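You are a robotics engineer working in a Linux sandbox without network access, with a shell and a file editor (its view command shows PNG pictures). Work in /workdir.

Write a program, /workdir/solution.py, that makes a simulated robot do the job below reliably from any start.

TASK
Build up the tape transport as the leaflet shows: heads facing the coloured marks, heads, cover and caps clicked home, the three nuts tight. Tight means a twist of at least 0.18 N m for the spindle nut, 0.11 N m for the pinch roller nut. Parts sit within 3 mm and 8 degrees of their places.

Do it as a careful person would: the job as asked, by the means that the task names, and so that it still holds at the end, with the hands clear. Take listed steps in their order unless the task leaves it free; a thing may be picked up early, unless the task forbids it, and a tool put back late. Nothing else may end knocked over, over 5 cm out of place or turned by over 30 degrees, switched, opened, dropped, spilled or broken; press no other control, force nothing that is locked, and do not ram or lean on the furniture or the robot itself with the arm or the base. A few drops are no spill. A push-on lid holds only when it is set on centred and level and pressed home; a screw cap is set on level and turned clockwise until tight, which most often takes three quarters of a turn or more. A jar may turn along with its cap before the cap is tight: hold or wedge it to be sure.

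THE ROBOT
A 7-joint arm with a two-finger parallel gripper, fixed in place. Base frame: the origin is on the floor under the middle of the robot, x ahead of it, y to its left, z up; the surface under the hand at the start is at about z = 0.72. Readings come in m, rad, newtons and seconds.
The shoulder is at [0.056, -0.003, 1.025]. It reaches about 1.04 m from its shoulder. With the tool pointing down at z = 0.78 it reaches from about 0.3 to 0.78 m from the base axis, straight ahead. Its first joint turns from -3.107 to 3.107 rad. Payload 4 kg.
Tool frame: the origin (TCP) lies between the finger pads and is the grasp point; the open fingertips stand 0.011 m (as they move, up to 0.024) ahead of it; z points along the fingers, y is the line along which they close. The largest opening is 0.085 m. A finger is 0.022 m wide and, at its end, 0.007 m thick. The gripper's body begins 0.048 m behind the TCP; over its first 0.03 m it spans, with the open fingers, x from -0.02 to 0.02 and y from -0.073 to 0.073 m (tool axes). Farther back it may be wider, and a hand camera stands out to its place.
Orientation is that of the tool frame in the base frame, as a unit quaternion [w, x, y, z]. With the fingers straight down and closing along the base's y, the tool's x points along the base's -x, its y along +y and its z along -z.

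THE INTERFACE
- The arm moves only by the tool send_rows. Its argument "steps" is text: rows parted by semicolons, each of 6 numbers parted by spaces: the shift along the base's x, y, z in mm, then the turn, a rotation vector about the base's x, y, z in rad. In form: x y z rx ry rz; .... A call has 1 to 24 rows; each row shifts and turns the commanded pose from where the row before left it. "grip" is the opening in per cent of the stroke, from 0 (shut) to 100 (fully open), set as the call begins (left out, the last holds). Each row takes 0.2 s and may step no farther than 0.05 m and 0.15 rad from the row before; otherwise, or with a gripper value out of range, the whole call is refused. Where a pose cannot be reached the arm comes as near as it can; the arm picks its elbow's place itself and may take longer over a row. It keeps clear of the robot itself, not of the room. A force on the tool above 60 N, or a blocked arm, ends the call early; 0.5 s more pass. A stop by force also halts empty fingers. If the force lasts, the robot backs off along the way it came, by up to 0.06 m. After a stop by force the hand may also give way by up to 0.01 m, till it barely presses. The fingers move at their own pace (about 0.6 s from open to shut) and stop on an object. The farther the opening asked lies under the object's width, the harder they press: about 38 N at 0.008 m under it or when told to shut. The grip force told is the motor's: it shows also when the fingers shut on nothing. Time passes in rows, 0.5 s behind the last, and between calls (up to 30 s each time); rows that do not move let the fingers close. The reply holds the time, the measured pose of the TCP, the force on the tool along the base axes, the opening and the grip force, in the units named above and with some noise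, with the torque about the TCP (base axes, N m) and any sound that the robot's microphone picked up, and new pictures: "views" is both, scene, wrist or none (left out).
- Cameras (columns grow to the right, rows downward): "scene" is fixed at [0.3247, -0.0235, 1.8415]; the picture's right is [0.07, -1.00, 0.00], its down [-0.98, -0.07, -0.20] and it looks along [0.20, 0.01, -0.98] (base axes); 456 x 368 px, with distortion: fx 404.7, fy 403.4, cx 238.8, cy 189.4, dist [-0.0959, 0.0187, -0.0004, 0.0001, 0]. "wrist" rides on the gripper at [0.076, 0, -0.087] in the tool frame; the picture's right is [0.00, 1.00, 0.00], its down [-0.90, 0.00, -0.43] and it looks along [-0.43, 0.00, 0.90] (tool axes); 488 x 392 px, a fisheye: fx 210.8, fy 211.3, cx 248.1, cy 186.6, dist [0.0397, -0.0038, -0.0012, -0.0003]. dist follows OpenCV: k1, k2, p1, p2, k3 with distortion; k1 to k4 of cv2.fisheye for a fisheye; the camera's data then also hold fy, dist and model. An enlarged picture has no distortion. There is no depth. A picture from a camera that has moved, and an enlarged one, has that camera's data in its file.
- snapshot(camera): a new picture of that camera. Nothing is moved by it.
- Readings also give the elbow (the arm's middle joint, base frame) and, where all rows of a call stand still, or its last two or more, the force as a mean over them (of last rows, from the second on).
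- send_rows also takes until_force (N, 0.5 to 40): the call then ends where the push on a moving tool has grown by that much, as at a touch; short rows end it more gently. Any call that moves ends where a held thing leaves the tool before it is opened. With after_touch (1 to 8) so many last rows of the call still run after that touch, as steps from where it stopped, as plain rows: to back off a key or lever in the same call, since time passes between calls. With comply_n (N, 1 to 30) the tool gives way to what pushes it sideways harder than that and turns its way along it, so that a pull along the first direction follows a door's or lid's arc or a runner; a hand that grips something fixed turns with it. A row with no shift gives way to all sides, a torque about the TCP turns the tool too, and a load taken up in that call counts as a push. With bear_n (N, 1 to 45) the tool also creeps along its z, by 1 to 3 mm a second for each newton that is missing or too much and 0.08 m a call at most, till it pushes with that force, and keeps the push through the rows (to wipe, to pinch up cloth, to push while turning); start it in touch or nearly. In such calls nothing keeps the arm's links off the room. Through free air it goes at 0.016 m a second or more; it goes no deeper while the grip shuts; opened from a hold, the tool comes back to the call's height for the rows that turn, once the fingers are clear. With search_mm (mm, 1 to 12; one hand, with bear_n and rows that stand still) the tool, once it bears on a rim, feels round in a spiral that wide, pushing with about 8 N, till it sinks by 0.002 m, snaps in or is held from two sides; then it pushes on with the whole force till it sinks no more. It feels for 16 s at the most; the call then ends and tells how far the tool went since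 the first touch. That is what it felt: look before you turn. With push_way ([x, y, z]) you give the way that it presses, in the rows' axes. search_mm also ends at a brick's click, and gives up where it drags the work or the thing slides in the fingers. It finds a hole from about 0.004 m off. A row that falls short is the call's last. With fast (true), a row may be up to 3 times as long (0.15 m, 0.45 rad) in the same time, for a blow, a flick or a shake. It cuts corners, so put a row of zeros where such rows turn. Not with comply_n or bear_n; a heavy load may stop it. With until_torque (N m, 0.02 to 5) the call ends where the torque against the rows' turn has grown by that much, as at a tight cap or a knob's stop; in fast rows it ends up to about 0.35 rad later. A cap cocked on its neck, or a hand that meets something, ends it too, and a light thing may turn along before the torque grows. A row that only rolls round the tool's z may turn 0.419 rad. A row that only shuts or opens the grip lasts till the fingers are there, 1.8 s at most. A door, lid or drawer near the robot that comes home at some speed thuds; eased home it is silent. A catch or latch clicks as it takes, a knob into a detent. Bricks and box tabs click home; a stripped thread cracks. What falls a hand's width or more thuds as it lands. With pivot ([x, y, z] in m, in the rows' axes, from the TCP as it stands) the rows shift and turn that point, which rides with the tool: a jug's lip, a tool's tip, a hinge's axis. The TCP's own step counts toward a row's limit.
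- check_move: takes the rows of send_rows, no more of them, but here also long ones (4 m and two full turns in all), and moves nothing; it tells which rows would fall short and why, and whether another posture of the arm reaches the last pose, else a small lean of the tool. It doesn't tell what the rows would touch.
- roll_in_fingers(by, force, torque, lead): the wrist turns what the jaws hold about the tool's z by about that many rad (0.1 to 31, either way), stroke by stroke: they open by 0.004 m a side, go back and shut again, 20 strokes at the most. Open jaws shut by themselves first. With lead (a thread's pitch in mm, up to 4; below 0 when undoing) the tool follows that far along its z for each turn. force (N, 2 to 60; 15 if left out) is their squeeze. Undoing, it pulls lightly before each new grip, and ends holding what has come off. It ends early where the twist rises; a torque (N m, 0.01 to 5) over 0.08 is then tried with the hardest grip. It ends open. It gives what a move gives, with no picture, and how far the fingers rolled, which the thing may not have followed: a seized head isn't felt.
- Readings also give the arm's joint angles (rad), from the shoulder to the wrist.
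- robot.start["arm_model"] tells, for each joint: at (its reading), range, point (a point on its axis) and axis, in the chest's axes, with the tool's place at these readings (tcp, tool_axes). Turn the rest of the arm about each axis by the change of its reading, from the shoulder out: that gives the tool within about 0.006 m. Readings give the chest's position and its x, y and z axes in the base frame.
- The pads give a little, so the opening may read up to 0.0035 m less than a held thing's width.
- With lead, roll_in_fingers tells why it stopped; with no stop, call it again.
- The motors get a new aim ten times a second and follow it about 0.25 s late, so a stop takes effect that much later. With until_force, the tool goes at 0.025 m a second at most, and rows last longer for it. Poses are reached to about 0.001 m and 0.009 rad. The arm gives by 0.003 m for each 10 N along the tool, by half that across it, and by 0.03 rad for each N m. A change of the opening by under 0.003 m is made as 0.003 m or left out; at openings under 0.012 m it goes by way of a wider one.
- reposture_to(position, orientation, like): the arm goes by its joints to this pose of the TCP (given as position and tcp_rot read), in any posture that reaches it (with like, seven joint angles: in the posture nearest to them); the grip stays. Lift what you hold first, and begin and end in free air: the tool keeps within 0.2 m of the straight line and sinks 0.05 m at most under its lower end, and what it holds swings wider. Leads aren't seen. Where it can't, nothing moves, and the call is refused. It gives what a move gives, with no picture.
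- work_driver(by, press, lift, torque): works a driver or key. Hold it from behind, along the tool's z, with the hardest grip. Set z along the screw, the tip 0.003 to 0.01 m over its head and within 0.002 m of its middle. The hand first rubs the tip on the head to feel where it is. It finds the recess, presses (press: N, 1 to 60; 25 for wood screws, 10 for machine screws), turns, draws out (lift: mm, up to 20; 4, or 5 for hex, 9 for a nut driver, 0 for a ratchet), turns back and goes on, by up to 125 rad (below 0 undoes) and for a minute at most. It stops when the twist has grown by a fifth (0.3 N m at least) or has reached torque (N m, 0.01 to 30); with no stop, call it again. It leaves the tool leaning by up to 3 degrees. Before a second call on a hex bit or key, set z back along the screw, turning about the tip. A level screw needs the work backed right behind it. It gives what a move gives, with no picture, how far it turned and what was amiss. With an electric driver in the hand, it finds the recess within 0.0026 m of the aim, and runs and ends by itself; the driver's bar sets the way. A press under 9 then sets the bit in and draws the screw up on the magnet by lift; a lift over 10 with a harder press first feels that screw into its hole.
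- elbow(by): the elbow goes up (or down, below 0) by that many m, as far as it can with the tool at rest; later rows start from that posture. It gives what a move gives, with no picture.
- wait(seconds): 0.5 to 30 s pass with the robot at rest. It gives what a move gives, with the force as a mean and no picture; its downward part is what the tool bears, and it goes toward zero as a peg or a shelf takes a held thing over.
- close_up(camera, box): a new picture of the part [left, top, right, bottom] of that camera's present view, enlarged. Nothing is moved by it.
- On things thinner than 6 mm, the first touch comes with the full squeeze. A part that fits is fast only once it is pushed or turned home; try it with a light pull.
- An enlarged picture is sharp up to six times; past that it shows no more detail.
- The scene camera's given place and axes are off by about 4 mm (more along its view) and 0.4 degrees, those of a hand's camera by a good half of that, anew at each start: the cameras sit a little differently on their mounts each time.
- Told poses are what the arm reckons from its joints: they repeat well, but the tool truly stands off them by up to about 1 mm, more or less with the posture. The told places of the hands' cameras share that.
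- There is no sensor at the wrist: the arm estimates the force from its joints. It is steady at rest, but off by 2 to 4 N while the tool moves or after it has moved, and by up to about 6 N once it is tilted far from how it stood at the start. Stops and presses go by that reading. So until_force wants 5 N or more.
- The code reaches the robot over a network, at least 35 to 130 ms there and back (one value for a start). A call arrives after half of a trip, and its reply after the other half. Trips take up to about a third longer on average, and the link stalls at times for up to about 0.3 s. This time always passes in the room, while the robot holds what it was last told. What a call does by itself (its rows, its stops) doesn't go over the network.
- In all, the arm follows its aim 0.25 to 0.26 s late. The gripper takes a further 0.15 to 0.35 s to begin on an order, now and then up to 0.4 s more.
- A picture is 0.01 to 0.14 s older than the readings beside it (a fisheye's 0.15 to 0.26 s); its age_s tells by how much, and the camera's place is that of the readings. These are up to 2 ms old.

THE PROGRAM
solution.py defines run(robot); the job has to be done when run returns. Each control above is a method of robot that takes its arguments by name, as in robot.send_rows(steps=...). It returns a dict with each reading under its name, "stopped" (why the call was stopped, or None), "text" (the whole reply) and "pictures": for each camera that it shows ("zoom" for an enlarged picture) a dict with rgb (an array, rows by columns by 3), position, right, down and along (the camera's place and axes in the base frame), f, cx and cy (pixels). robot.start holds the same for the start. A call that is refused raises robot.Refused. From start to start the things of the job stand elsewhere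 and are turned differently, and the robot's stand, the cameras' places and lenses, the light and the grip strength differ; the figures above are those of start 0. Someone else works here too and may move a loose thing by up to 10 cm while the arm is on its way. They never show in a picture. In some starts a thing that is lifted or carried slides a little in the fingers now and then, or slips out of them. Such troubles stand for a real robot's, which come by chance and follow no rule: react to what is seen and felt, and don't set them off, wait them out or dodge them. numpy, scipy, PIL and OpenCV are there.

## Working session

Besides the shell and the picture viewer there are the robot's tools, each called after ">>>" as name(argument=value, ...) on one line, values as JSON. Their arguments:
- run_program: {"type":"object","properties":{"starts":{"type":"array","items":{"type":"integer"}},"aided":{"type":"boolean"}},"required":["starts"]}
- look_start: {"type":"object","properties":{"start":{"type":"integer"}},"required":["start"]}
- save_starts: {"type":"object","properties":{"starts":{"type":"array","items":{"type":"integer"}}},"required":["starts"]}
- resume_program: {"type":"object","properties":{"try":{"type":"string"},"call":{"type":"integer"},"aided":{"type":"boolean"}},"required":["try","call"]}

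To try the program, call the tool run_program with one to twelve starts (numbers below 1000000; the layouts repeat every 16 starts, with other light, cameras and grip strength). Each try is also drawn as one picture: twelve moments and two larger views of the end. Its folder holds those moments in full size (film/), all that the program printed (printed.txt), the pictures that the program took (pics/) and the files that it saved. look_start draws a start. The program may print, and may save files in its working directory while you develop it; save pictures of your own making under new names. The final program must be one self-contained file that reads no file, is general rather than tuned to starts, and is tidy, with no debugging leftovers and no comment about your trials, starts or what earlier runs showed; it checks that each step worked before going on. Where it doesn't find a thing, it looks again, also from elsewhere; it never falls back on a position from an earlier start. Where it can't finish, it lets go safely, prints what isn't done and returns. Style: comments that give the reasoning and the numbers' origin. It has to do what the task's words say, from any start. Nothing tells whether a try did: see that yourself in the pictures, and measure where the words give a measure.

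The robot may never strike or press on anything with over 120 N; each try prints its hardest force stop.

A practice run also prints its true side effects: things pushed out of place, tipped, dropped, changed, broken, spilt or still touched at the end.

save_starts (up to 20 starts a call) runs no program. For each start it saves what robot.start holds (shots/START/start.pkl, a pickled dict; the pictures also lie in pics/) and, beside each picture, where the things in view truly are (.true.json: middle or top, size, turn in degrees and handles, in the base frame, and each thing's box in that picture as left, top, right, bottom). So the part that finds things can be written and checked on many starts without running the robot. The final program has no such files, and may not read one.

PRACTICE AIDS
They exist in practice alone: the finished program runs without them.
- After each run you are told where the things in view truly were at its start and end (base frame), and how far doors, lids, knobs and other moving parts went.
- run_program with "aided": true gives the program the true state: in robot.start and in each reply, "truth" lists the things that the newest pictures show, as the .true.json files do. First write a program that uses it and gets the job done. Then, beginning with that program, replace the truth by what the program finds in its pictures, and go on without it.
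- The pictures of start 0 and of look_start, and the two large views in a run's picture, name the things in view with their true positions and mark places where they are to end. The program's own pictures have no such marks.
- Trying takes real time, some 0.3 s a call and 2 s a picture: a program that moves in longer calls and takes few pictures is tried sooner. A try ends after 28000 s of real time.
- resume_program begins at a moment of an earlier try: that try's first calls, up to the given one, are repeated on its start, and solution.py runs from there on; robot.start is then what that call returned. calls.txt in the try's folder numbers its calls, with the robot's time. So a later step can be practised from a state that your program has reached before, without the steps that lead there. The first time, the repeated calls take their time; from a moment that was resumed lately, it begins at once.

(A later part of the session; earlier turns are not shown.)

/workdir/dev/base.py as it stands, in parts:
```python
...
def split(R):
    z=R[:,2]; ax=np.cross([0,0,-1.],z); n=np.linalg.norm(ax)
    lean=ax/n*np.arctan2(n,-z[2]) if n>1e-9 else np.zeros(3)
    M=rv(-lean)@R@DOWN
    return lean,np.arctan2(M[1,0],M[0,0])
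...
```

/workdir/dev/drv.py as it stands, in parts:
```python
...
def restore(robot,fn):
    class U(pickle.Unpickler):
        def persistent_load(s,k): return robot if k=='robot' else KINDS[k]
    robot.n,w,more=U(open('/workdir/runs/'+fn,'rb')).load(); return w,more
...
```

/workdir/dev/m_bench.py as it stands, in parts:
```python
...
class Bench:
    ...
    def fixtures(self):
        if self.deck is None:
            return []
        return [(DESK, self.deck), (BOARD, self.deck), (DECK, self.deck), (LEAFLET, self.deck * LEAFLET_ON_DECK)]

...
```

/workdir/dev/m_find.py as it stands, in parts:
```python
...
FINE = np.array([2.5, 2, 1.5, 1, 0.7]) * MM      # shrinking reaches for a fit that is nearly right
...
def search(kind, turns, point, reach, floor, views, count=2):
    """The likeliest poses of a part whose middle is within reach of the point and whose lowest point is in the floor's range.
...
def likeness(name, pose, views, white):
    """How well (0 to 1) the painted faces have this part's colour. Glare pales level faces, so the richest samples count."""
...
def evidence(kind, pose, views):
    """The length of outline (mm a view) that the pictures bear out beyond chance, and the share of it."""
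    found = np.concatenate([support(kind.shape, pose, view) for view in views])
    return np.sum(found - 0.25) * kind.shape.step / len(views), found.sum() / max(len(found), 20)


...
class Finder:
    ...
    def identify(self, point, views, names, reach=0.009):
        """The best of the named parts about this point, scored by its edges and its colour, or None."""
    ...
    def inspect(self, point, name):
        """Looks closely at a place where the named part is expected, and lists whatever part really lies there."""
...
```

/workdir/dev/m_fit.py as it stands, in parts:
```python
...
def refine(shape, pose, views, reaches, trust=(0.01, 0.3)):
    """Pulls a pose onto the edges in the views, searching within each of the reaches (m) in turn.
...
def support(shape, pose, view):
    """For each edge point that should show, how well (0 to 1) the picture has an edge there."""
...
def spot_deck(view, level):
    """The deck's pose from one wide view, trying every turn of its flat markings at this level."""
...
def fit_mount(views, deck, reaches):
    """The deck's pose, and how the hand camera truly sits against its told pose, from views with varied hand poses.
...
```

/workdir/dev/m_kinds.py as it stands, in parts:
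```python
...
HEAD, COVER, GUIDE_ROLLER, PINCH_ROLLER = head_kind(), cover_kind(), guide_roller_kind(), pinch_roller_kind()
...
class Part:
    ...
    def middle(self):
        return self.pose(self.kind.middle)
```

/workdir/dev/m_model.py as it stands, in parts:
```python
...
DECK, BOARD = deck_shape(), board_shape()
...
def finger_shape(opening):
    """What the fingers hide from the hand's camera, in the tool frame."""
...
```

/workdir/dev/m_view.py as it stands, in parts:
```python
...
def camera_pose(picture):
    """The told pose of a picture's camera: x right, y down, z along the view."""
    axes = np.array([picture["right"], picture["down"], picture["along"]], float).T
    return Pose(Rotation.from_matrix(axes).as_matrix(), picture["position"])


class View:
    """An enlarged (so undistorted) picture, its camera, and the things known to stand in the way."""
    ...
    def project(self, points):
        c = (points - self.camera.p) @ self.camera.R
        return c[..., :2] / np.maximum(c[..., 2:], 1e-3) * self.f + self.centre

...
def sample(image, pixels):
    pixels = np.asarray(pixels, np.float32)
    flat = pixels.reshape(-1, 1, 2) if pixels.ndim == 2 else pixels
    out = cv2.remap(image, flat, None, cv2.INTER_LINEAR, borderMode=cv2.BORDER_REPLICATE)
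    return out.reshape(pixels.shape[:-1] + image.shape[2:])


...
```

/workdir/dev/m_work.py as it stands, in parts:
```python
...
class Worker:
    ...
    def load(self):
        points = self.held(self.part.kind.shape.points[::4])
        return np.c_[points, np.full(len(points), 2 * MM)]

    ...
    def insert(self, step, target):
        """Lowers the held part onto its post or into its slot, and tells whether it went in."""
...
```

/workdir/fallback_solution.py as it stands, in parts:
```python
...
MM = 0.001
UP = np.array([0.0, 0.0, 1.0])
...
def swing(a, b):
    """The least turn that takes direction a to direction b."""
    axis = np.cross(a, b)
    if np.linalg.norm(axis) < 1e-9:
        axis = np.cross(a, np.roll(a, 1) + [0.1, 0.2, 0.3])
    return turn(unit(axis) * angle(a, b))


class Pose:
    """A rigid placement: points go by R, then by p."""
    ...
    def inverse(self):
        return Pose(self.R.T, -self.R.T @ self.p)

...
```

View /workdir/v/a.png

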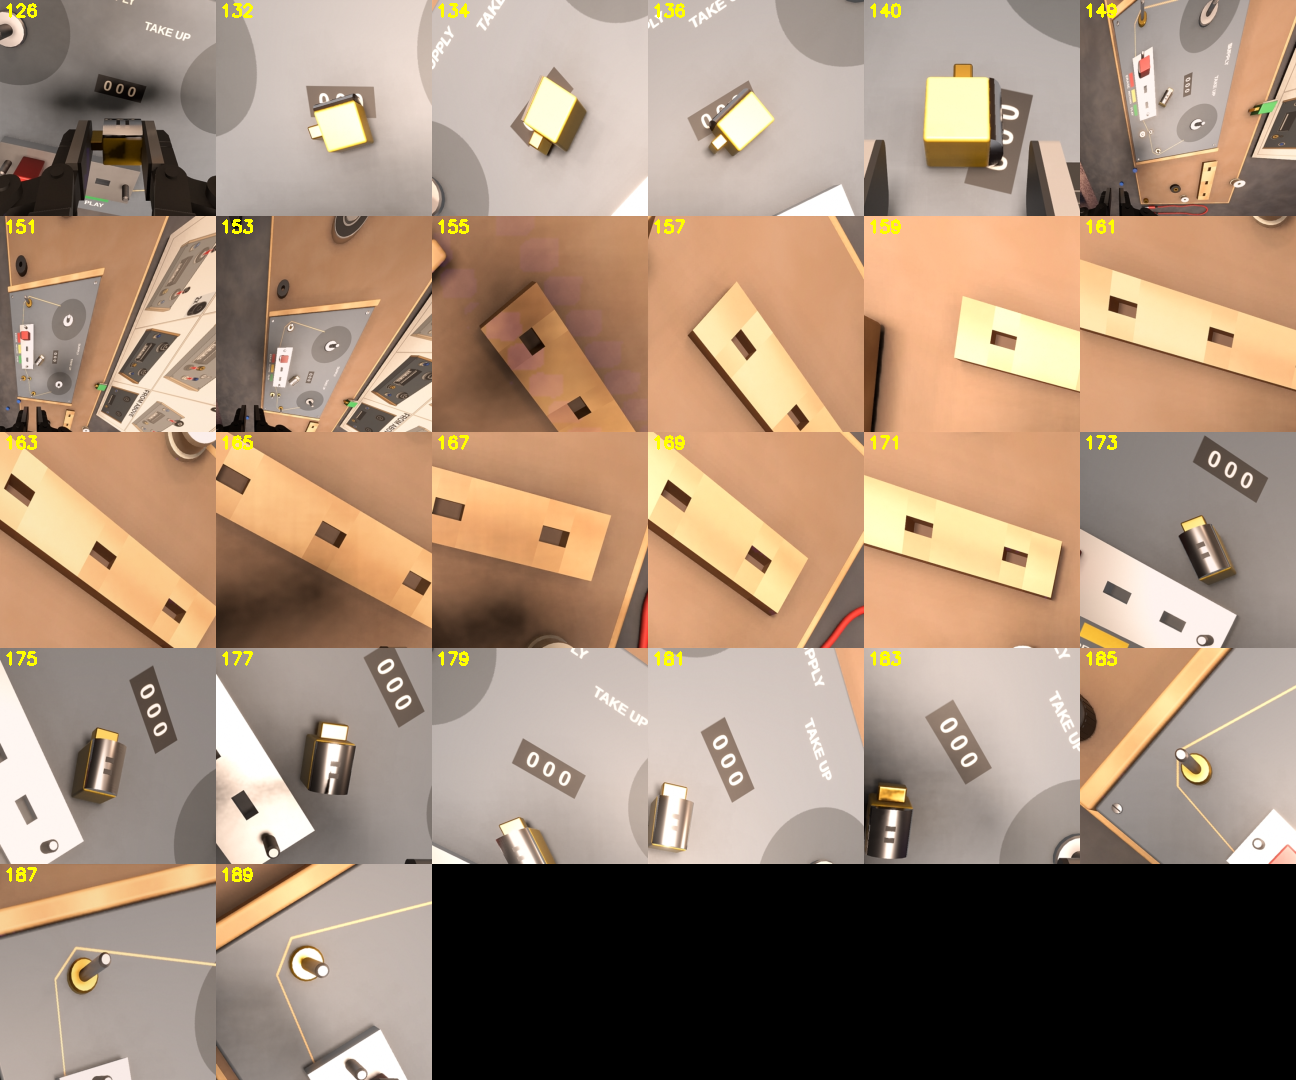

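```bash
cd /workdir; cat dev/t_runinsp.py; cat dev/t_drop2.py | head -40; cat runs/034_start208/pics/027_zoom.json; cat dev/m_view.py dev/m_fit.py
```

```text
"""re-runs inspect on the views of logged runs"""
import sys,glob,re,json,time,pickle
from drv import *
from PIL import Image
class R: n=0
def pic_(run,n):
    j=json.load(open(f'{run}/pics/{n:03d}_zoom.json')); j['rgb']=np.array(Image.open(f'{run}/pics/{n:03d}_zoom.png').convert('RGB')); return j
def cases(run):
    ups=[];ckn=None; N=sorted(int(f.split('/')[-1].split('_')[0]) for f in glob.glob(run+'/pics/*_zoom.png'))
    for l in open(run+'/log.txt'):
        if l.startswith('# CHECK'): ckn=int(l.split()[2])
        elif 'close_up' in l and not l.startswith('#'): ups.append(N[len(ups)])
        elif l.startswith('# ====='):
            name=l[8:].split(' [')[0]; a=re.findall(r'\[[^\]]*\]',l)
            if 'true-est' in l: yield name,np.array(eval(a[0]))*MM,np.array(eval(a[2]))*MM,float(l.split('yaw ')[1].split()[0]),float(l.split('tilt ')[1].split()[0]),ups[-3:],ckn
def setup(run,ups,ckn):
    w,_=restore(R(),run.split('runs/')[1]+f'/ck_{ckn}.pkl'); b=w.bench; V=[]
    for n in ups:
        p=pic_(run,n); told=camera_pose(p); v=View(p,told*b.mount); v.tool=told*b.told_camera.inverse(); v.screens=[(finger_shape(.06),v.tool)]+b.fixtures()[2:]; V.append(v)
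    b.parts=[p for p in b.parts if p.fitted]; b.close_views=lambda p,r:V
    return w,V
if __name__=='__main__':
  for run in sorted(glob.glob('/workdir/runs/'+sys.argv[1]))[int(sys.argv[2])::2]:
    o=[]; sc=[]; t0=time.time()
    for name,at,err,yaw,tilt,ups,ckn in cases(run):
        if not re.search(sys.argv[3],name): continue
        w,V=setup(run,ups,ckn); true=w.bench.deck(at)+err
        p=w.finder.inspect(true+np.random.randn(3)*.002,name)
        if not p: o.append(f'NONE {name} {ups[0]}'); continue
        sc.append(p.score); e=np.linalg.norm(p.middle-true)*1000; tl=np.degrees(angle(p.pose.z,UP)); up=p.pose.R[2]
        flat=min(angle(u,up) for u in p.kind.rests)
        if p.name!=name or e>2.8 or min(abs(tl-tilt),abs(180-tl-tilt))>2 or p.score<.53 or (p.kind is HEAD and (flat>.02 or abs(up[1])<.9)): o.append(f'{name[:6]} {ups[0]} e{e:.1f} up{up.round(2)} T{tilt:.0f} s{p.score:.2f}')
    print(run[-11:],round(time.time()-t0),len(sc),np.round(np.mean(sc),2),o)
"""random resting places for dropped parts: how often is there no plan?"""
import sys,time,glob
from drv import *
class R: n=0
rng=np.random.default_rng(int(sys.argv[1])); T=float(sys.argv[2]); t0=time.time(); res=collections.defaultdict(list); bad=[]
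runs=sorted(glob.glob('/workdir/runs/023_*'))
while time.time()-t0<T:
    run=runs[rng.integers(len(runs))]; cks=sorted(glob.glob(run+'/ck_*'),key=lambda f:int(f.split('_')[-1][:-4])); k=rng.choice([0,1,2,0,1,2,*range(3,14)])
    w,_=restore(R(),cks[k].split('runs/')[1]); b=w.bench; step=JOB[k]; K=LOOKS[step.name][0]; b.cords=np.zeros((0,3))
    mine=[p for p in b.parts if p.name==step.name and not p.fitted][:1]; b.parts=[p for p in b.parts if p not in mine]
    ups=K.rests+([X] if K is HEAD else [] if K is COVER else [UP,UP,X]); tilt=rng.random()<.35
    for _ in range(1500):
        up=ups[rng.integers(len(ups))]; Rm=turn(UP*rng.uniform(0,6.28))@turn(X*tilt*rng.uniform(.2,.8))@turn(UP*rng.uniform(0,6.28))@swing(up,UP)
        if K is REEL_TABLE and up is X: continue
        xy=rng.uniform([-150,-220],[150,220])*MM; P=(K.shape.points-K.middle)@Rm.T+[*xy,0]; lv=ground(P[:,0],P[:,1])
        if np.ptp(lv)>0: continue
        pose=b.deck*Pose(Rm,np.r_[xy,lv[0]-P[:,2].min()]-Rm@K.middle); Q=np.vstack([pose(K.shape.points),pose(lattice(*[np.linspace(-.6,.6,7)]*3)*np.ptp(K.shape.points,axis=0)*.6+K.middle)]); Q[:,2]=np.maximum(Q[:,2],lv[0]+b.deck.p[2]+.005)
        g=b.clearance(np.c_[Q,0*Q[:,0]],Pose(),b.obstacles())
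        if 0.0001<g<.0025: break
    else: continue
    part=Part(step.name,pose); b.parts.append(part)
    try: way=plan(b,part,w.goal(step),np.radians(step.most_lean)); c=way.cost if way else np.inf
    except Setback: c=np.inf
    res[step.name.split()[-1] if 'head' in step.name else step.name].append((tilt,c))
    if c==np.inf: bad.append((cks[k].split('runs/')[1],k,pose)); print(step.name[:9],(xy*1000).round().astype(int),up.astype(int),'T'*tilt,end='; ')
print()
for n,r in res.items():
    r=np.array(r); print(n,*[f"{'tilt' if z else 'flat'} n{(r[:,0]==z).sum()} inf {np.isinf(r[r[:,0]==z,1]).sum()} far {((r[r[:,0]==z,1]>30)&np.isfinite(r[r[:,0]==z,1])).sum()}" for z in (1,0)])
pickle.dump(bad,open(f'/tmp/bad{sys.argv[1]}.pkl','wb'))
{"position": [0.7625, -0.3606, 1.0621], "right": [0.5952, -0.6548, 0.4659], "down": [-0.7944, -0.5668, 0.2184], "along": [0.1211, -0.5001, -0.8575], "f": 186.6, "cx": 399.9, "cy": 399.9, "age_s": 0.224}from m_geom import *


# ---------------------------------------------------------------- pictures and fitting

def camera_pose(picture):
    """The told pose of a picture's camera: x right, y down, z along the view."""
    axes = np.array([picture["right"], picture["down"], picture["along"]], float).T
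    return Pose(Rotation.from_matrix(axes).as_matrix(), picture["position"])


class View:
    """An enlarged (so undistorted) picture, its camera, and the things known to stand in the way."""

    def __init__(self, picture, camera, screens=()):
        self.rgb = np.ascontiguousarray(picture["rgb"])
        self.camera = camera
        self.f, self.centre = picture["f"], np.array([picture["cx"], picture["cy"]])
        self.screens = list(screens)
        self.tensors = {}

    def project(self, points):
        c = (points - self.camera.p) @ self.camera.R
        return c[..., :2] / np.maximum(c[..., 2:], 1e-3) * self.f + self.centre

    def scale(self, point):
        """Pixels per metre at this point."""
        return self.f / max((point - self.camera.p) @ self.camera.z, 0.02)

    def shows(self, points, margin=3):
        uv = self.project(points)
        seen = np.all((uv > margin) & (uv < np.array(self.rgb.shape[1::-1]) - 1 - margin), 1)
        for shape, pose in self.screens:
            back = pose.inverse()
            seen[seen] = ~shape.hides(back(points[seen]), back(self.camera.p), 0.5 * MM)
        return seen

    def tensor(self, blur):
        if blur not in self.tensors:
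            self.tensors[blur] = edge_tensor(self.rgb, blur)
        return self.tensors[blur]


def edge_tensor(rgb, blur):
    """Colour gradients of the log picture (the hand's shadow scales brightness), as a double-angle vector.

    The 12 grey levels added keep the grain in dark places down; blur / 3.2 makes a gradient as long as its step is high.
    """
    smooth = cv2.GaussianBlur(np.log(rgb.astype(np.float32) + 12), (0, 0), blur)
    gx, gy = (cv2.Sobel(smooth, cv2.CV_32F, dx, 1 - dx) * (blur / 3.2) for dx in (1, 0))
    return np.dstack([(gx * gx - gy * gy).mean(2), 2 * (gx * gy).mean(2)])


def sample(image, pixels):
    pixels = np.asarray(pixels, np.float32)
    flat = pixels.reshape(-1, 1, 2) if pixels.ndim == 2 else pixels
    out = cv2.remap(image, flat, None, cv2.INTER_LINEAR, borderMode=cv2.BORDER_REPLICATE)
    return out.reshape(pixels.shape[:-1] + image.shape[2:])


def outline(shape, pose, view):
    """The edge points of a placed shape that this view shows: indices, places, pixels, normals in the picture."""
    eye = pose.inverse()(view.camera.p)
    points, tangents = shape.edges(eye)
    index = np.flatnonzero(~shape.hides(points, eye))
    index = index[view.shows(pose(points[index]))]
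    world = pose(points[index])
    uv = view.project(world)
    along = view.project(world + 1e-4 * tangents[index] @ pose.R.T) - uv
    # An edge that points at the camera has no direction in the picture.
    keep = np.linalg.norm(along, axis=1) > 0.25e-4 * view.scale(pose.p)
    along = unit(along[keep])
    return index[keep], world[keep], uv[keep], np.c_[-along[:, 1], along[:, 0]]


def nearest_edges(view, uv, normal, reach):
    """For each point the offset (px) along its normal to the likeliest edge within reach, and that edge's quality."""
    blur = 1.2 if reach < 9 else 2.0
    s = np.arange(-np.ceil(reach) - 1, np.ceil(reach) + 2)
    grid = uv[:, None] + s[None, :, None] * normal[:, None]
    side = np.c_[normal[:, 1], -normal[:, 0]][:, None] * 2 * blur
    tensor = sum(sample(view.tensor(blur), grid + k * side) for k in (-1, 0, 1)) / 3
    double = np.c_[normal[:, 0] ** 2 - normal[:, 1] ** 2, 2 * normal[:, 0] * normal[:, 1]]
    aligned = np.einsum("nsk,nk->ns", tensor, double)
    # The step in log brightness, less what runs more than some 20 degrees askew.
    step = np.sqrt(np.maximum(3 * aligned - 2 * np.linalg.norm(tensor, axis=2), 0))
    left, mid, right = step[:, :-2], step[:, 1:-1], step[:, 2:]
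    # A step of 5 per cent stands just clear of the grain and counts half.
    quality = np.where((mid >= left) & (mid > right), mid ** 2 / (mid ** 2 + 0.05 ** 2), 0)
    best = np.argmax(quality * (1 + 0.15 * np.log(mid + 0.05)) * np.exp(-(s[1:-1] / reach) ** 2), 1)
    pick = (np.arange(len(uv)), best)
    fine = 0.5 * (left[pick] - right[pick]) / np.minimum(left[pick] - 2 * mid[pick] + right[pick], -1e-9)
    return s[1:-1][best] + np.clip(fine, -0.5, 0.5), quality[pick]
from m_arm import *


def refine(shape, pose, views, reaches, trust=(0.01, 0.3)):
    """Pulls a pose onto the edges in the views, searching within each of the reaches (m) in turn.

    trust is how far (m, rad) the first pose may be off; it holds what the pictures leave open.
    """
    first, hold = pose, np.repeat(trust, 3) ** -2.0 if len(trust) == 2 else np.array(trust) ** -2.0
    for reach in reaches:
        off = np.r_[pose.p - first.p, turn_vector(pose.R @ first.R.T)]
        H, g = np.diag(hold), -hold * off
        for view in views:
            J, miss, weight = edge_terms(shape, pose, view, reach)
            H += J.T @ (J * weight[:, None])
            g += J.T @ (miss * weight)
        pose = pose.nudged(np.linalg.solve(H, g))
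    return pose


def edge_terms(shape, pose, view, reach):
    """How each edge point moves across its edge with a nudge of the pose, how far it is off (m), and its weight."""
    _, points, uv, normal = outline(shape, pose, view)
    if not len(points):
        return np.zeros((0, 6)), np.zeros(0), np.zeros(0)
    depth = (points - view.camera.p) @ view.camera.z
    reach_px = max(1.5, reach * view.f / depth.mean())
    offset, quality = nearest_edges(view, uv, normal, reach_px)
    across = np.c_[normal, -np.sum(normal * (uv - view.centre), 1) / view.f] @ view.camera.R.T
    noise = 0.25 * MM + 0.5 * depth / view.f      # the outlines' own error, and half a pixel
    weight = quality / (1 + (offset / (0.4 * reach_px)) ** 2) / noise ** 2
    return np.c_[across, np.cross(points - pose.p, across)], offset * depth / view.f, weight


def support(shape, pose, view):
    """For each edge point that should show, how well (0 to 1) the picture has an edge there."""
    _, _, uv, normal = outline(shape, pose, view)
    if not len(uv):
        return np.zeros(0)
    slack = max(1.0, 0.45 * MM * view.scale(pose.p))
    offset, quality = nearest_edges(view, uv, normal, 1.5 * slack)
    return quality * np.exp(-(offset / slack) ** 2)


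def plan_view(view, frame, xs, ys, level):
    """The picture laid onto a level of the frame (rows along x, columns along y), and where it shows that level."""
    grid = frame(np.stack(np.broadcast_arrays(xs[:, None], ys[None, :], level), -1))
    return sample(view.rgb, view.project(grid)), view.shows(grid.reshape(-1, 3)).reshape(grid.shape[:2])


def edge_field(rgb, blur=0.8, spread=0.7):
    """Edge directions with strengths levelled, so that a faint outline counts like a bright one."""
    tensor = edge_tensor(rgb, blur)
    return cv2.GaussianBlur(tensor / (np.linalg.norm(tensor, axis=2, keepdims=True) + 0.06 ** 2), (0, 0), spread)


def stencil(cells, normal, size):
    """Edge points (in cells, as column and row) drawn as a field like edge_field's."""
    field = np.zeros((size, size, 2), np.float32)
    column, row = np.clip(np.round(cells).astype(int), 0, size - 1).T
    np.add.at(field, (row, column), np.c_[normal[:, 0] ** 2 - normal[:, 1] ** 2, 2 * normal[:, 0] * normal[:, 1]])
    return field


def spot_deck(view, level):
    """The deck's pose from one wide view, trying every turn of its flat markings at this level."""
    cell, half = 3 * MM, 65
    middle = view.camera.p
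    xs, ys = (middle[k] + np.arange(-170, 171) * cell for k in (0, 1))
    rgb, seen = plan_view(view, Pose(), xs, ys, level)
    field = edge_field(rgb) * seen[..., None].astype(np.float32)
    flat = DECK.points[:, 2] < 10 * MM
    found = []
    for yaw in np.radians(np.arange(0, 360, 2)):
        R = turn(UP * yaw)
        points, along = DECK.points[flat] @ R.T, DECK.tangents[flat] @ R.T
        match = cv2.matchTemplate(field, stencil(points[:, 1::-1] / cell + half, along[:, :2] * [-1, 1], 2 * half + 1),
                                  cv2.TM_CCORR)
        _, best, _, (column, row) = cv2.minMaxLoc(match)
        found.append((best, Pose(R, (xs[row + half], ys[column + half], level))))
    return refine(DECK, max(found, key=lambda f: f[0])[1], [view], np.array([6, 4, 3, 2]) * MM, (0.01,) * 3 + (1e-3, 1e-3, 0.1))


def fit_mount(views, deck, reaches):
    """The deck's pose, and how the hand camera truly sits against its told pose, from views with varied hand poses.

    Each view also has six unknowns of its own, as the told poses are off by some tenths of a millimetre.
    """
    told, mount, own = [view.camera for view in views], Pose(), np.zeros((len(views), 6))
    spread = np.r_[[0.02] * 3, [0.05] * 3, [0.005] * 3, [0.01] * 3, np.tile([0.3 * MM] * 3 + [5e-4] * 3, len(views))]
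    for reach in reaches:
        H, g = np.diag(spread ** -2.0), -np.r_[np.zeros(12), own.ravel()] / spread ** 2
        for i, view in enumerate(views):
            view.camera = (told[i] * mount).nudged(own[i])
            J, miss, weight = edge_terms(DECK, deck, view, reach)
            by_camera = -np.c_[J[:, :3], J[:, 3:] + np.cross(deck.p - view.camera.p, J[:, :3])]
            full = np.zeros((len(J), len(g)))
            full[:, :6], full[:, 12 + 6 * i:18 + 6 * i] = J, by_camera
            full[:, 6:12] = np.c_[by_camera[:, :3] @ told[i].R, by_camera[:, 3:] @ told[i].R]
            H += full.T @ (full * weight[:, None])
            g += full.T @ (miss * weight)
        step = np.linalg.solve(H, g)
        deck, mount = deck.nudged(step[:6]), mount.nudged(step[6:12])
        own += step[12:].reshape(-1, 6)
    return deck, mount
```

```bash
cd /workdir; cat dev/m_model.py dev/m_plan.py
```

```text
from m_view import *


# ---------------------------------------------------------------- the kit
# All sizes are in mm and were measured by fitting these outlines to close pictures.
# Deck frame: origin in the middle of its plate, x from the coloured marks to the reels, z up.

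BLOCK_TOP = 8.0
SLOTS = {"erase head": (-56, 52), "record head": (-56, 22), "play head": (-56, -8)}
COVER_PLACE = (-56, 22)
GUIDE_POSTS = [(-50, 124), (-36, -126)]
PINCH_POST = (-74, -70)
SPINDLES = [(52, 82), (52, -82)]
COLLAR_TOP = 4.0
GUIDE_TOP, PINCH_TOP, SPINDLE_TOP, PIN_TOP = 27.5, 29.0, 31.0, 22.0
BOARD_LEVEL, DESK_LEVEL = -40.0, -52.0
HOLDER = (98, 132, -346, -200)


def deck_shape():
    s = Shape(2.5)
    s.block(-105, 105, -150, 150, BOARD_LEVEL, 0)
    s.rect(22.8, 37.2, -18.15, 18.15, 0)
    for side in (-1, 1):
        s.block(-107, 107, *sorted((side * 150, side * 160)), BOARD_LEVEL, 1)
        s.line((-105, side * 150.1, 0.9), (105, side * 150.1, 0.9))
        s.barrel(3, BLOCK_TOP, PIN_TOP - 1, -56, 22 + side * 50.5, rings=())
        s.ring(1.9, PIN_TOP, -56, 22 + side * 50.5)
    s.block(-76, -36, -36, 80, 0, BLOCK_TOP)
    s.rect(-76, -36, -36, 80, BLOCK_TOP)
    for x, y in SLOTS.values():
        s.rect(x - 3.25, x + 3.25, y - 6.25, y + 6.25, BLOCK_TOP)
        s.rect(-88.13, -79.87, y - 12.2, y + 12.2, 0)
    for x, y in SPINDLES:
        s.ring(40.1, 0, x, y)
    posts = [(at, 8, 3, GUIDE_TOP) for at in GUIDE_POSTS] + [(at, 12, 4, SPINDLE_TOP) for at in SPINDLES]
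    for at, collar, radius, top in posts + [(PINCH_POST, 9, 3, PINCH_TOP), ((-51, -70), 6, 3, 19.5)]:
        s.barrel(collar - 0.07, 0, 2.8, *at, rings=(0,))
        s.barrel(radius, 2.8, top - 1, *at, rings=())
        s.ring(radius - 1.05, top, *at)
    return s


def board_shape():
    """The work board with its slotted head rest, in the deck's frame."""
    s = Shape(6)
    s.block(-120, 200, -380, 380, DESK_LEVEL, BOARD_LEVEL)
    s.rect(-120, 200, -380, 380, BOARD_LEVEL)
    s.block(*HOLDER, BOARD_LEVEL, BOARD_LEVEL + 10)
    s.rect(*HOLDER, BOARD_LEVEL + 10)
    return s


def ground(x, y):
    """The level of the plate, the board or the desk at these places (deck frame, m)."""
    def within(x0, x1, y0, y1):
        return (x > x0 * MM) & (x < x1 * MM) & (y > y0 * MM) & (y < y1 * MM)

    areas = [within(-76, -36, -36, 80), within(-106, 106, -160, 160), within(*HOLDER), within(-120, 200, -380, 380)]
    return MM * np.select(areas, [BLOCK_TOP, 0, BOARD_LEVEL + 10, BOARD_LEVEL], DESK_LEVEL)


def slab(*sides):
    s = Shape(8)
    s.box(*sides)
    return s


DECK, BOARD = deck_shape(), board_shape()
DESK = slab(-900, 900, -1500, 1500, DESK_LEVEL - 50, DESK_LEVEL)
LEAFLET = slab(0, 60, -205, 205, 0, 320)
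LEAFLET_ON_DECK = Pose(turn([0, np.radians(35), 0]), np.array([220, 0, DESK_LEVEL]) * MM)


# ---------------------------------------------------------------- the hand
# Its sizes are the told ones; the finger links and the housings behind them are read off pictures, rounded outward.

STROKE = 0.085
TIPS, TIP_CORNERS = slice(42), [28, 29, 40, 41]      # which of hand_balls make up the fingertips, and their outer corners


def tip_ahead(opening):
    """How far the fingertips stand ahead of the TCP: they swing on a link of 57.5 mm, 11 mm ahead when open."""
    return np.sqrt(0.0575 ** 2 - (opening / 2 - 0.0057) ** 2) - 0.033


def hand_balls(opening):
    """The hand as balls in the tool frame (x, y, z, radius), fine at the fingertips and coarse behind."""
    half, tip = opening / 2 / MM, tip_ahead(opening) / MM
    balls = []

    def bar(xs, a, b, radius, n):
        for x in xs:
            for y, z in np.linspace(a, b, n):
                balls.extend([(x, y, z, radius), (x, -y, z, radius)])

    for y in (half + 1, half + 4, half + 7):
        bar(np.linspace(-10, 10, 7), (y, tip - 1), (y, tip - 1), 1, 1)
    bar((-9, -3, 3, 9), (half + 2, tip - 4), (half + 2, tip - 36), 2, 9)
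    bar((-9, -3, 3, 9), (half + 6, tip - 4), (half + 6, tip - 36), 2, 9)
    bar((-3, 3), (half + 8, tip - 22), (half + 25.5, tip - 51), 6, 6)
    bar((-13, 0, 13), (half + 7.5, tip - 44.5), (13.2, -77.5), 7, 7)
    knuckle = 0.8 * (1 - opening / STROKE)
    outer = (30.6 + 31.5 * np.cos(knuckle) + 4.1 * np.sin(knuckle), -83.5 + 31.5 * np.sin(knuckle) - 4.1 * np.cos(knuckle))
    bar((-7, 7), (half + 25.5, tip - 51), outer, 8, 6)
    bar((0,), (20, -88), (45, -85), 20, 2)
    balls += [(0, 0, z, 45) for z in range(-115, -320, -25)]
    # The hand camera on its bracket, and the housing on the wrist above it.
    bar((82,), (10, -102), (10, -102), 22, 1)
    bar((55,), (8, -118), (8, -118), 18, 1)
    bar((66,), (22, -168), (22, -168), 28, 1)
    bar((-44,), (8, -98), (8, -118), 22, 2)
    return np.array(balls) * MM


def finger_shape(opening):
    """What the fingers hide from the hand's camera, in the tool frame."""
    s, half, tip = Shape(), opening / 2 / MM, tip_ahead(opening) / MM
    for side in (-1, 1):
        s.block(-11, 11, *sorted((side * (half + 0.5), side * (half + 8))), tip - 37.5, tip)
        s.block(-9, 9, *sorted((side * (half + 8), side * (half + 32))), tip - 60, tip - 15)
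        s.block(-20, 20, *sorted((side * min(half, 0.6 * half + 5), side * 73)), tip - 55, tip - 39)
        s.block(-20, 20, *sorted((side * 5, side * 73)), -85, tip - 55)
    s.block(-38, 38, -45, 45, -150, -66)
    return s
from m_find import *
from scipy.spatial import cKDTree


# ---------------------------------------------------------------- choosing how to hold a part
# Costs only rank the choices. A full, upright grip with room all round comes to 1 or 2, a leaning or cramped one to
# 6 or more, which is where putting the part down for a second grip begins to pay; each further grip is reckoned at 30.

class Holds:
    """All ways to hold a kind of part: tool poses in the part's frame, each with its width and a cost.

    A grip is a closing axis, the width along it, and the line or patch (mm) that the pads can bear on.
    """

    def __init__(self, grips, wanted, shifts, flips=(1, -1)):
        found = []
        for closing, width, contact, extra in grips:
            closing, middle = np.array(closing, float), contact.mean(0)
            first = -UP if closing[2] == 0 else X
            for lean, flip in itertools.product(np.radians(np.arange(-180, 180, 5)), flips):
                z, y = turn(closing * lean) @ first, closing * flip
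                R = np.c_[np.cross(y, z), y, z]
                for depth, shift in itertools.product(np.arange(-1, 13, 1.0), shifts):
                    tip = middle + R @ [shift, 0, depth]
                    local = (contact - tip) @ R
                    share = np.mean((np.abs(local[:, 0]) < 10.5) & (local[:, 2] < -0.3) & (local[:, 2] > -30))
                    if share >= wanted:
                        found.append((R, tip * MM - z * tip_ahead(width * MM), width * MM,
                                      extra + 3 * (1 - share) ** 2 + (shift / 10) ** 2 + 0.02 * depth))
        self.R, self.p, self.width, self.cost = map(np.array, zip(*found))

    def pose(self, i):
        return Pose(self.R[i], self.p[i])


@functools.cache
def holds_for(kind):
    if kind is HEAD:
        along = np.arange(1.5, 21)
        return Holds([(X, 23, lattice(-0.5, 0, along), 0), (Y, 18, lattice((-3, 1.5, 6), 0, along), 0.5),
                      (UP, 29, lattice(0, np.arange(-5, 5.1), 7.55), 1.5)], 0.55, (-6, -3, 0, 3, 6))
    if kind is COVER:
        grips = [(X, 38, lattice(0, (y - 4, y, y + 4), np.arange(19, 29)), abs(y) / 12) for y in (0, -32, 32)]
        # Fallen on its top, it can be taken by a leg; on its side, from top to bottom, by its back wall or a leg.
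        grips += [(X, 38, lattice(0, (y - 4, y, y + 4), np.arange(2, 16)), 5) for y in (-51, 51)]
        grips += [(UP, 29, lattice(x + np.arange(-4, 5), (y - 4, y, y + 4), 14.5), 3 + abs(y) / 12)
                  for x, y in ((14, 0), (14, -32), (14, 32), (-14, -51), (-14, 51))]
        return Holds(grips, 0.6, (0,))
    _, _, radius, _, height = max(kind.shape.barrels, key=lambda barrel: (barrel[2], barrel[4])) / MM
    grips = [(Y, 2 * radius, lattice(0, 0, np.arange(0.5, height, 0.5)), 0)]
    if kind is not REEL_TABLE:
        # One that has rolled against something may have only its faces free.
        grips.append((UP, 2 * kind.middle[2] / MM, circle(min(radius - 2, 8), kind.middle[2] / MM, 16), 3))
    return Holds(grips, 0.5, (-8, -4, 0, 4, 8), (1,))


def alike(kind, pose, reversible):
    """The poses that can't be told from this one: a round part's turns about its axis, with its y level to begin with."""
    if kind in (HEAD, COVER):
        return [pose]
    middle, turns = pose(kind.middle), []
    for z in [z for z in (pose.z, -pose.z) if z[2] > -0.5] if reversible else [pose.z]:
        y = unit(np.cross(z, UP if abs(z[2]) < 0.999 else middle))
        turns += [np.c_[np.cross(y, z), y, z] @ turn(UP * spin) for spin in np.radians(np.arange(0, 360, 10))]
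    return [Pose(R, middle - R @ kind.middle) for R in turns]


def askew(part):
    """Poses that a part out of easy reach is turned into by fingers that come askew as they close, and their costs."""
    middle, poses, costs = part.middle, [], []
    for yaw, lean in itertools.product((-0.4, -0.2, 0, 0.2, 0.4), (0, -0.17)):
        T = turn(UP * yaw) @ turn(np.cross(UP, unit(middle * [1, 1, 0])) * lean)
        for pose in alike(part.kind, part.pose, part.kind.reversible)[::3]:
            poses.append(Pose(T @ pose.R, middle - T @ pose.R @ part.kind.middle))
            costs.append(4 + 10 * (yaw ** 2 + 3 * lean ** 2))
    return poses, np.array(costs)


# Free places on the deck's plate, between the head block and the reels, to put a part down for a better grip.
PARKING = [(18, 0), (70, 0), (0, 45), (0, -45), (-5, 115), (5, -105)]
# A quarter turn in one grip often brings a finger onto the plate, so a part may also be left just past its tipping
# point, to sink onto its next face. These are the directions that then point up; a round part can lie on its side too.
SINKING = [X, unit(UP + 0.3 * X), unit(UP + 0.6 * X)]
UNSTEADY = {HEAD: [], COVER: [unit(UP + 0.7 * X), unit(UP - 0.7 * X)],
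            **dict.fromkeys((CAP, PINCH_NUT, SPINDLE_NUT), SINKING + [unit(X - 0.3 * UP)])}
SPREAD = 0.012      # how much wider than a part the fingers come down round it
LET_GO = 0.007      # and how much they open to leave it


def gaps_round(bench, part, centres, radii):
    """Gaps from sets of balls (3, balls, sets) to the cords and to every solid but the part's own."""
    limit, flat = 0.01, centres.reshape(3, -1)
    low, high = flat.min(1) - radii.max() - limit, flat.max(1) + radii.max() + limit
    things = [(shape, pose, 0) for shape, pose in bench.fixtures()]
    # Loose parts are less surely placed than fitted ones, so they get 2 mm more.
    things += [(other.kind.shape, other.pose, 0 if other.fitted else 2 * MM) for other in bench.parts
               if other is not part and np.all(np.abs(other.middle - (low + high) / 2) < (high - low) / 2 + other.kind.radius)]
    gaps = [shape.gaps((pose.R.T @ (flat - pose.p[:, None])).reshape(centres.shape), radii + margin, limit)
            for shape, pose, margin in things]
    if len(bench.cords):
        distance = cKDTree(bench.cords).query(flat.T, distance_upper_bound=0.016)[0].reshape(centres.shape[1:])
        gaps.append(np.minimum((distance - radii[:, None]).min(0), limit)[None])
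    return np.vstack(gaps)


class Costs:
    """The cost of each hold (rows) with the part at each of some poses (columns); infinite where the hand can't be.

    At first only the fingertips' corners are tested, which gives a bound. The whole hand is tested when asked for.
    """

    def __init__(self, bench, part, holds, poses, spread, allowed=True, extra=0.0, shunned=()):
        self.bench, self.part, self.holds, self.spread = bench, part, holds, spread
        self.R, self.p = np.array([pose.R for pose in poses]), np.array([pose.p for pose in poses])
        rows, columns = np.nonzero((holds.R[:, :, 2] @ self.R[:, 2].T < -0.45) & np.reshape(allowed, (-1, 1)))
        R, p = self.hand(rows, columns)
        fine = bench.arm.reaches(R, p) & bench.arm.reaches(R, p - 0.03 * R[..., 2]) & bench.arm.reaches(R, p + 0.03 * UP, -0.006)
        self.base = np.full((len(holds.cost), len(poses)), np.inf)
        strain = 0.1 * bench.arm.roll(R, p) ** 2 + 0.2 * bench.arm.posture(p, R[..., 2])[1] ** 2
        for failed in shunned:
            strain += 4 * (np.abs(R[..., 1] @ failed.R[:, 1]) > 0.9) * (R[..., 2] @ failed.z > 0.97)
        self.base[rows, columns] = np.where(fine, 3 * (1 + R[:, 2, 2]) + strain, np.inf)
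        self.base += extra
        self.cost, self.tested = self.base.copy(), np.isinf(self.base)
        self.test(rows[fine], columns[fine], False)
        self.whole = self, np.arange(len(poses))

    def hand(self, rows, columns):
        R = self.R[columns]
        return R @ self.holds.R[rows], np.einsum("nij,nj->ni", R, self.holds.p[rows]) + self.p[columns]

    def test(self, rows, columns, whole):
        for width in np.unique(self.holds.width[rows]):
            balls = hand_balls(width + self.spread)
            if whole:
                # The open hand, and the fingertips once more where they end up and on their way in.
                balls = np.vstack([balls, hand_balls(width)[TIPS], balls[TIPS] - [0, 0, 0.012, 0]])
            else:
                balls = balls[TIP_CORNERS]
            at = rows[self.holds.width[rows] == width], columns[self.holds.width[rows] == width]
            R, p = self.hand(*at)
            gaps = gaps_round(self.bench, self.part, balls[:, :3] @ R.transpose(1, 2, 0) + p.T[:, None], balls[:, 3])
            crowding = 1.5 * np.sum(np.exp(-gaps / 0.002) - np.exp(-5), 0)
            self.cost[at] = np.where(gaps.min(0) > 1.2 * MM, self.base[at] + crowding, np.inf)
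            self.tested[at] = whole | np.isinf(self.cost[at])


def cheapest(extra, *tables):
    """The least sum of a hold's extra cost and its costs in the tables, each (table, columns); that hold; its columns."""
    while True:
        total = extra + sum(table.cost[:, columns].min(1) for table, columns in tables)
        rows = np.argsort(total)[:80]
        picks = [columns[table.cost[np.ix_(rows, columns)].argsort(1)[:, :3]] for table, columns in tables]
        if np.isinf(total[rows[0]]) or all(table.tested[rows[0], pick[0, 0]] for (table, _), pick in zip(tables, picks)):
            return total[rows[0]], rows[0], [pick[0, 0] for pick in picks]
        for (table, _), pick in zip(tables, picks):
            i, j = np.nonzero(~table.tested[rows[:, None], pick] & np.isfinite(total[rows, None]))
            table.test(rows[i], pick[i, j], True)


def parking(bench, part):
    """Poses at the first free parking place, lying every way that the part can, and their upward directions."""
    kind, lying = part.kind, part.pose.R[2]
    ways = kind.rests + UNSTEADY.get(kind, SINKING)
    if kind is COVER and lying[2] < -0.7:
        ways = ways + [Y, -Y]      # on its top it is too flat to tip sideways, so it goes over its end
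    if kind not in (HEAD, COVER):
        lying = np.array([np.hypot(*lying[:2]), 0, abs(lying[2]) if kind.reversible else lying[2]])
    # Hemmed in, it may allow only a grip that can't turn it over, so it can also be put down just as it lies.
    ways = ways + [lying] * all(angle(up, lying) > 0.15 for up in ways)
    for x, y in PARKING:
        poses, ups = [], []
        for up in ways:
            for R in spun([up], 24):
                under = -((kind.shape.points - kind.middle) @ R[2]).min()
                poses.append(bench.deck * Pose(R, np.array([x * MM, y * MM, under]) - R @ kind.middle))
                ups.append(up)
        centres = np.array([pose(kind.shape.points[::3]) for pose in poses]).T
        centres[2] = np.maximum(centres[2], bench.deck.p[2] + 6.5 * MM)
        free = np.flatnonzero(gaps_round(bench, part, centres, np.full(centres.shape[1], 6 * MM)).min(0) > 0)
        if len(free) > 0.2 * len(poses):
            return [poses[i] for i in free], [ups[i] for i in free]
    raise Setback("no free place to put a part down")


Plan = collections.namedtuple("Plan", "hold width spread met target final cost")


def plan(bench, part, goal, most_lean, shunned=()):
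    """A hold with its width and spread, the part's pose as that hold meets it, and the pose to take it to.

    That is final if one hold does for taking and fitting; otherwise it is the parking pose from which it gets on best.
    Grasps like the shunned ones, which have failed, cost more. There is no plan where no grip gets at the part.
    """
    kind, holds = part.kind, holds_for(part.kind)
    goals, square = alike(kind, goal, False), -holds.R[:, 2, 2]
    fitting = Costs(bench, part, holds, goals, LET_GO, square > np.cos(most_lean + 0.01), 6 * (1 - square[:, None])).whole
    best = Plan(*[None] * 6, np.inf)
    for (poses, extra), spread in ((alike(kind, part.pose, kind.reversible), 0.0), SPREAD), (askew(part), 2 * SPREAD):
        if best.cost < 12:
            break
        taking = Costs(bench, part, holds, poses, spread, extra=extra, shunned=shunned).whole
        cost, i, (j, k) = cheapest(holds.cost, taking, fitting)
        if cost < best.cost:
            best = Plan(holds.pose(i), holds.width[i], spread, poses[j], goals[k], True, cost)
        if best.cost < 6:
            break
        places, ups = parking(bench, part)
        leaving = Costs(bench, part, holds, places, LET_GO, np.isfinite(taking[0].cost).any(1))
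        retaking = Costs(bench, part, holds, places, SPREAD, np.isfinite(fitting[0].cost).any(1))
        for k, (place, up) in enumerate(zip(places, ups)):
            column = np.array([k])
            # A part that needs turning over gets there by steps, each with its top a quarter turn nearer to up.
            further = 30 + 10 * angle(up, UP) + 20 * (up @ part.pose.R[2] > 0.9 and part.pose.p[2] > bench.deck.p[2] - 0.005)
            onward = 2 + min(further, cheapest(holds.cost, (retaking, column), fitting)[0]) + 12 * np.arccos(min(1, np.abs(up).max()))
            if onward < best.cost:
                cost, i, (j, _) = cheapest(holds.cost + onward, taking, (leaving, column))
                if cost < best.cost:
                    best = Plan(holds.pose(i), holds.width[i], spread, poses[j], place, False, cost)
    return best if np.isfinite(best.cost) else None


def dragging(bench, part):
    """For a part that no grip gets at: a pose of the shut hand on its top, and a level pull that takes both into the open."""
    points, pulls, balls = part.pose(part.kind.shape.points[::3]), circle(0.024, 0, 24), hand_balls(0)
    top = np.r_[part.middle[:2], points[:, 2].max()]
    points[:, 2] = np.maximum(points[:, 2], points[:, 2].min() + 0.01)      # what it stands on isn't in its way
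    cost = 5 * np.linalg.norm((top + pulls)[:, :2], axis=1)
    for share in (0.2, 0.6, 1):
        cost += np.exp(-gaps_round(bench, part, points.T[..., None] + share * pulls.T[:, None], 0 * points[:, 0]) / 0.004).sum(0)
    # Nor is it to be drawn over an edge.
    cost += 2 * (ground(*bench.deck.inverse()(top + 1.5 * pulls).T[:2]) < ground(*bench.deck.inverse()(top)[:2]))
    R = np.array([facing(yaw, unit(np.cross(top, UP)) * lean) for lean in np.radians([0, 15, 30, -15])
                  for yaw in np.radians(np.arange(0, 360, 15))])
    for pull, aside in itertools.product(pulls[np.argsort(cost)[:6]], (0, 0.15, 0.3, 0.45)):
        p, fine = top + aside * pull - R[..., 2] * tip_ahead(0), True
        for end in (p - UP * 2 * MM, p + pull):
            gaps = gaps_round(bench, part, balls[:, :3] @ R.transpose(1, 2, 0) + end.T[:, None], balls[:, 3])
            fine &= bench.arm.reaches(R, end) & (gaps.min(0) > 1.2 * MM)
        if fine.any():
            i = np.argmax(fine)
            return Pose(R[i], p[i]), pull
    raise Setback(f"no way to get at the {part.name}")
```

```bash
cd /workdir; cat > dev/offline.py <<'E'
"""rebuilds the bench (deck, mount, white) from the pictures of a built-file run"""
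import sys,glob,json,pickle,os,time
from drv import *
from PIL import Image
def picture(f):
    j=json.load(open(f[:-4]+'.json')); j['rgb']=np.array(Image.open(f).convert('RGB')); return j
class Run:
    def __init__(s,run):
        s.dir=d='/workdir/runs/'+run
        calls=[int(l.split()[0]) for l in open(d+'/calls.txt') if l.split()[-1]=='close_up']
        s.files=dict(zip(calls,sorted(glob.glob(d+'/pics/*_zoom.png'),key=lambda x:int(x.split('/')[-1].split('_')[0])))); s.calls=calls
        class R: n=0
        w,_=restore(R(),sorted(glob.glob('/workdir/runs/023_start8/ck_*'))[0].split('runs/')[1]); s.w=w; b=s.b=w.bench; b.parts=[]; b.mount=Pose(); b.deck=None; b.cords=np.zeros((0,3)); w.finder.doubtful=[]
        if os.path.exists(d+'/cal.pkl'): b.deck,b.mount,b.white=pickle.load(open(d+'/cal.pkl','rb')); return
        for k in range(3):
            v=s.view(calls[k],.085); deck=spot_deck(v,.772)
            if support(DECK,deck,v).mean()>.4: break
        V=[s.view(n,.085) for n in calls[k+1:k+6]]
        deck,b.mount=fit_mount(V,deck,np.array([9,9,8,7,6,5,4,3,2,1.5,1,.7,.5,.5])*MM); b.deck=Pose(swing(deck.z,UP)@deck.R,deck.p)
        plate=deck(np.array([(x,y,0) for x in (-20,-10,0,10) for y in (-20,0,20)])*MM); b.white=np.median(np.vstack([sample(v.rgb,v.project(plate)) for v in V]),0)
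        pickle.dump((b.deck,b.mount,b.white),open(d+'/cal.pkl','wb'))
    def view(s,n,opening=.06):
        b=s.b; p=picture(s.files[n]); told=camera_pose(p); v=View(p,told*b.mount); v.tool=told*b.told_camera.inverse(); v.screens=[(finger_shape(opening),v.tool)]+b.fixtures()[2:]; return v
    def use(s,ns): V=[s.view(n) for n in ns]; s.b.close_views=lambda p,r:V; return V
E
cat > /tmp/a.py <<'E'
import sys; sys.path.insert(0,'/workdir/dev')
from offline import *
r=Run('034_start208'); b=r.b; F=r.w.finder; print(b.deck.p,b.white)
V=r.use([173,175,177]); true=np.array([.609,.031,.783])
for k in range(3):
    pt=true+np.random.randn(3)*.003
    p=F.identify(pt,V,['record head'],.014); print('id',p and (p.score,p.pose.R[2].round(2),p.middle.round(4)))
    floor=F.floor(pt,HEAD.radius+.014)
    for turns in (HEAD.resting,HEAD.askew):
        for m,pose in search(HEAD,turns,pt,.014,floor,V,4):
            pose=refine(HEAD.shape,pose,V,FINE,(.004,.15)); print('  ',round(m,2),pose.R[2].round(2),np.round(evidence(HEAD,pose,V),2),round(likeness('record head',pose,V,b.white),3),((pose(HEAD.middle)-true)*1000).round(1))
    print(F.inspect(pt,'record head')); b.parts=[]
E
python /tmp/a.py
```

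```text
[0.62314678 0.03969723 0.77217041] [181.5 168.5 162. ]
id (np.float64(0.42266726629722423), array([-1.  ,  0.01, -0.02]), array([0.6097, 0.0309, 0.7833]))
   0.38 [-0.04 -1.    0.01] [26.45  0.37] 0.105 [ 2.1 -1.5 -0.6]
   0.36 [-0.06  1.    0.  ] [10.34  0.3 ] 0.132 [-0.5  0.6 -1.5]
   0.34 [ 0.02  1.   -0.02] [6.88 0.28] 0.112 [-2.2 -6.9 -2.5]
   0.26 [-0.04 -1.   -0.03] [4.56 0.27] 0.137 [-5.4 -4.  -1.3]
   0.52 [-1.   -0.01 -0.01] [88.68  0.68] 0.135 [ 0.8  0.  -0.1]
   0.51 [1.   0.01 0.  ] [63.92  0.57] 0.181 [ 0.6  0.  -2.2]
   0.42 [-1.   -0.01  0.01] [64.07  0.53] 0.209 [-3.7 -5.6  0. ]
   0.38 [ 1.   -0.   -0.03] [41.16  0.47] 0.175 [-3.7 -5.5 -2.9]
<m_kinds.Part object at 0x7fcea608e0a0>
id (np.float64(0.4226839454256969), array([-1.  ,  0.01, -0.02]), array([0.6097, 0.0309, 0.7833]))
   0.38 [ 0.03 -1.    0.07] [18.66  0.34] 0.112 [ 2.4 -1.2 -2.6]
   0.33 [-0.08  1.    0.04] [24.74  0.37] 0.131 [-1.   1.1 -2.3]
   0.3 [ 0.03  1.   -0.03] [16.22  0.32] 0.131 [-2.  -7.2 -1.2]
   0.25 [-0.15 -0.99 -0.03] [2.88 0.26] 0.151 [-5.5 -4.1 -0.6]
   0.55 [-1.    0.01 -0.02] [95.82  0.7 ] 0.133 [ 0.7 -0.1  0.2]
   0.51 [1.   0.   0.02] [73.39  0.62] 0.169 [ 0.8  0.  -2.8]
   0.43 [-1.   -0.02  0.01] [65.41  0.54] 0.202 [-3.7 -5.6  0. ]
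   0.39 [ 1.   -0.    0.01] [39.55  0.47] 0.163 [-3.7 -5.6 -3.1]
<m_kinds.Part object at 0x7fcebec5a0d0>
id (np.float64(0.42272316503887764), array([-1.  ,  0.01, -0.02]), array([0.6097, 0.0309, 0.7833]))
   0.38 [-0.04 -1.    0.04] [27.57  0.38] 0.104 [ 2.2 -1.3 -0.7]
   0.35 [-0.03  1.   -0.04] [17.85  0.32] 0.123 [-2.4 -6.6  0.2]
   0.33 [-0.11  0.99  0.02] [19.48  0.35] 0.14 [-0.8  1.4 -2. ]
   0.26 [-0.08 -1.   -0.01] [12.25  0.31] 0.154 [-5.2 -4.7  0.4]
   0.53 [-1.    0.01 -0.02] [95.03  0.7 ] 0.135 [ 0.7 -0.1  0.3]
   0.52 [ 1.    0.   -0.02] [67.66  0.62] 0.162 [ 0.7 -0.1 -2.8]
   0.42 [-1.   -0.01  0.01] [63.67  0.53] 0.214 [-3.7 -5.6  0.1]
   0.36 [ 0.01 -1.    0.07] [13.35  0.31] 0.112 [ 1.6 -0.7 -1.6]
<m_kinds.Part object at 0x7fcebec5a6d0>
```

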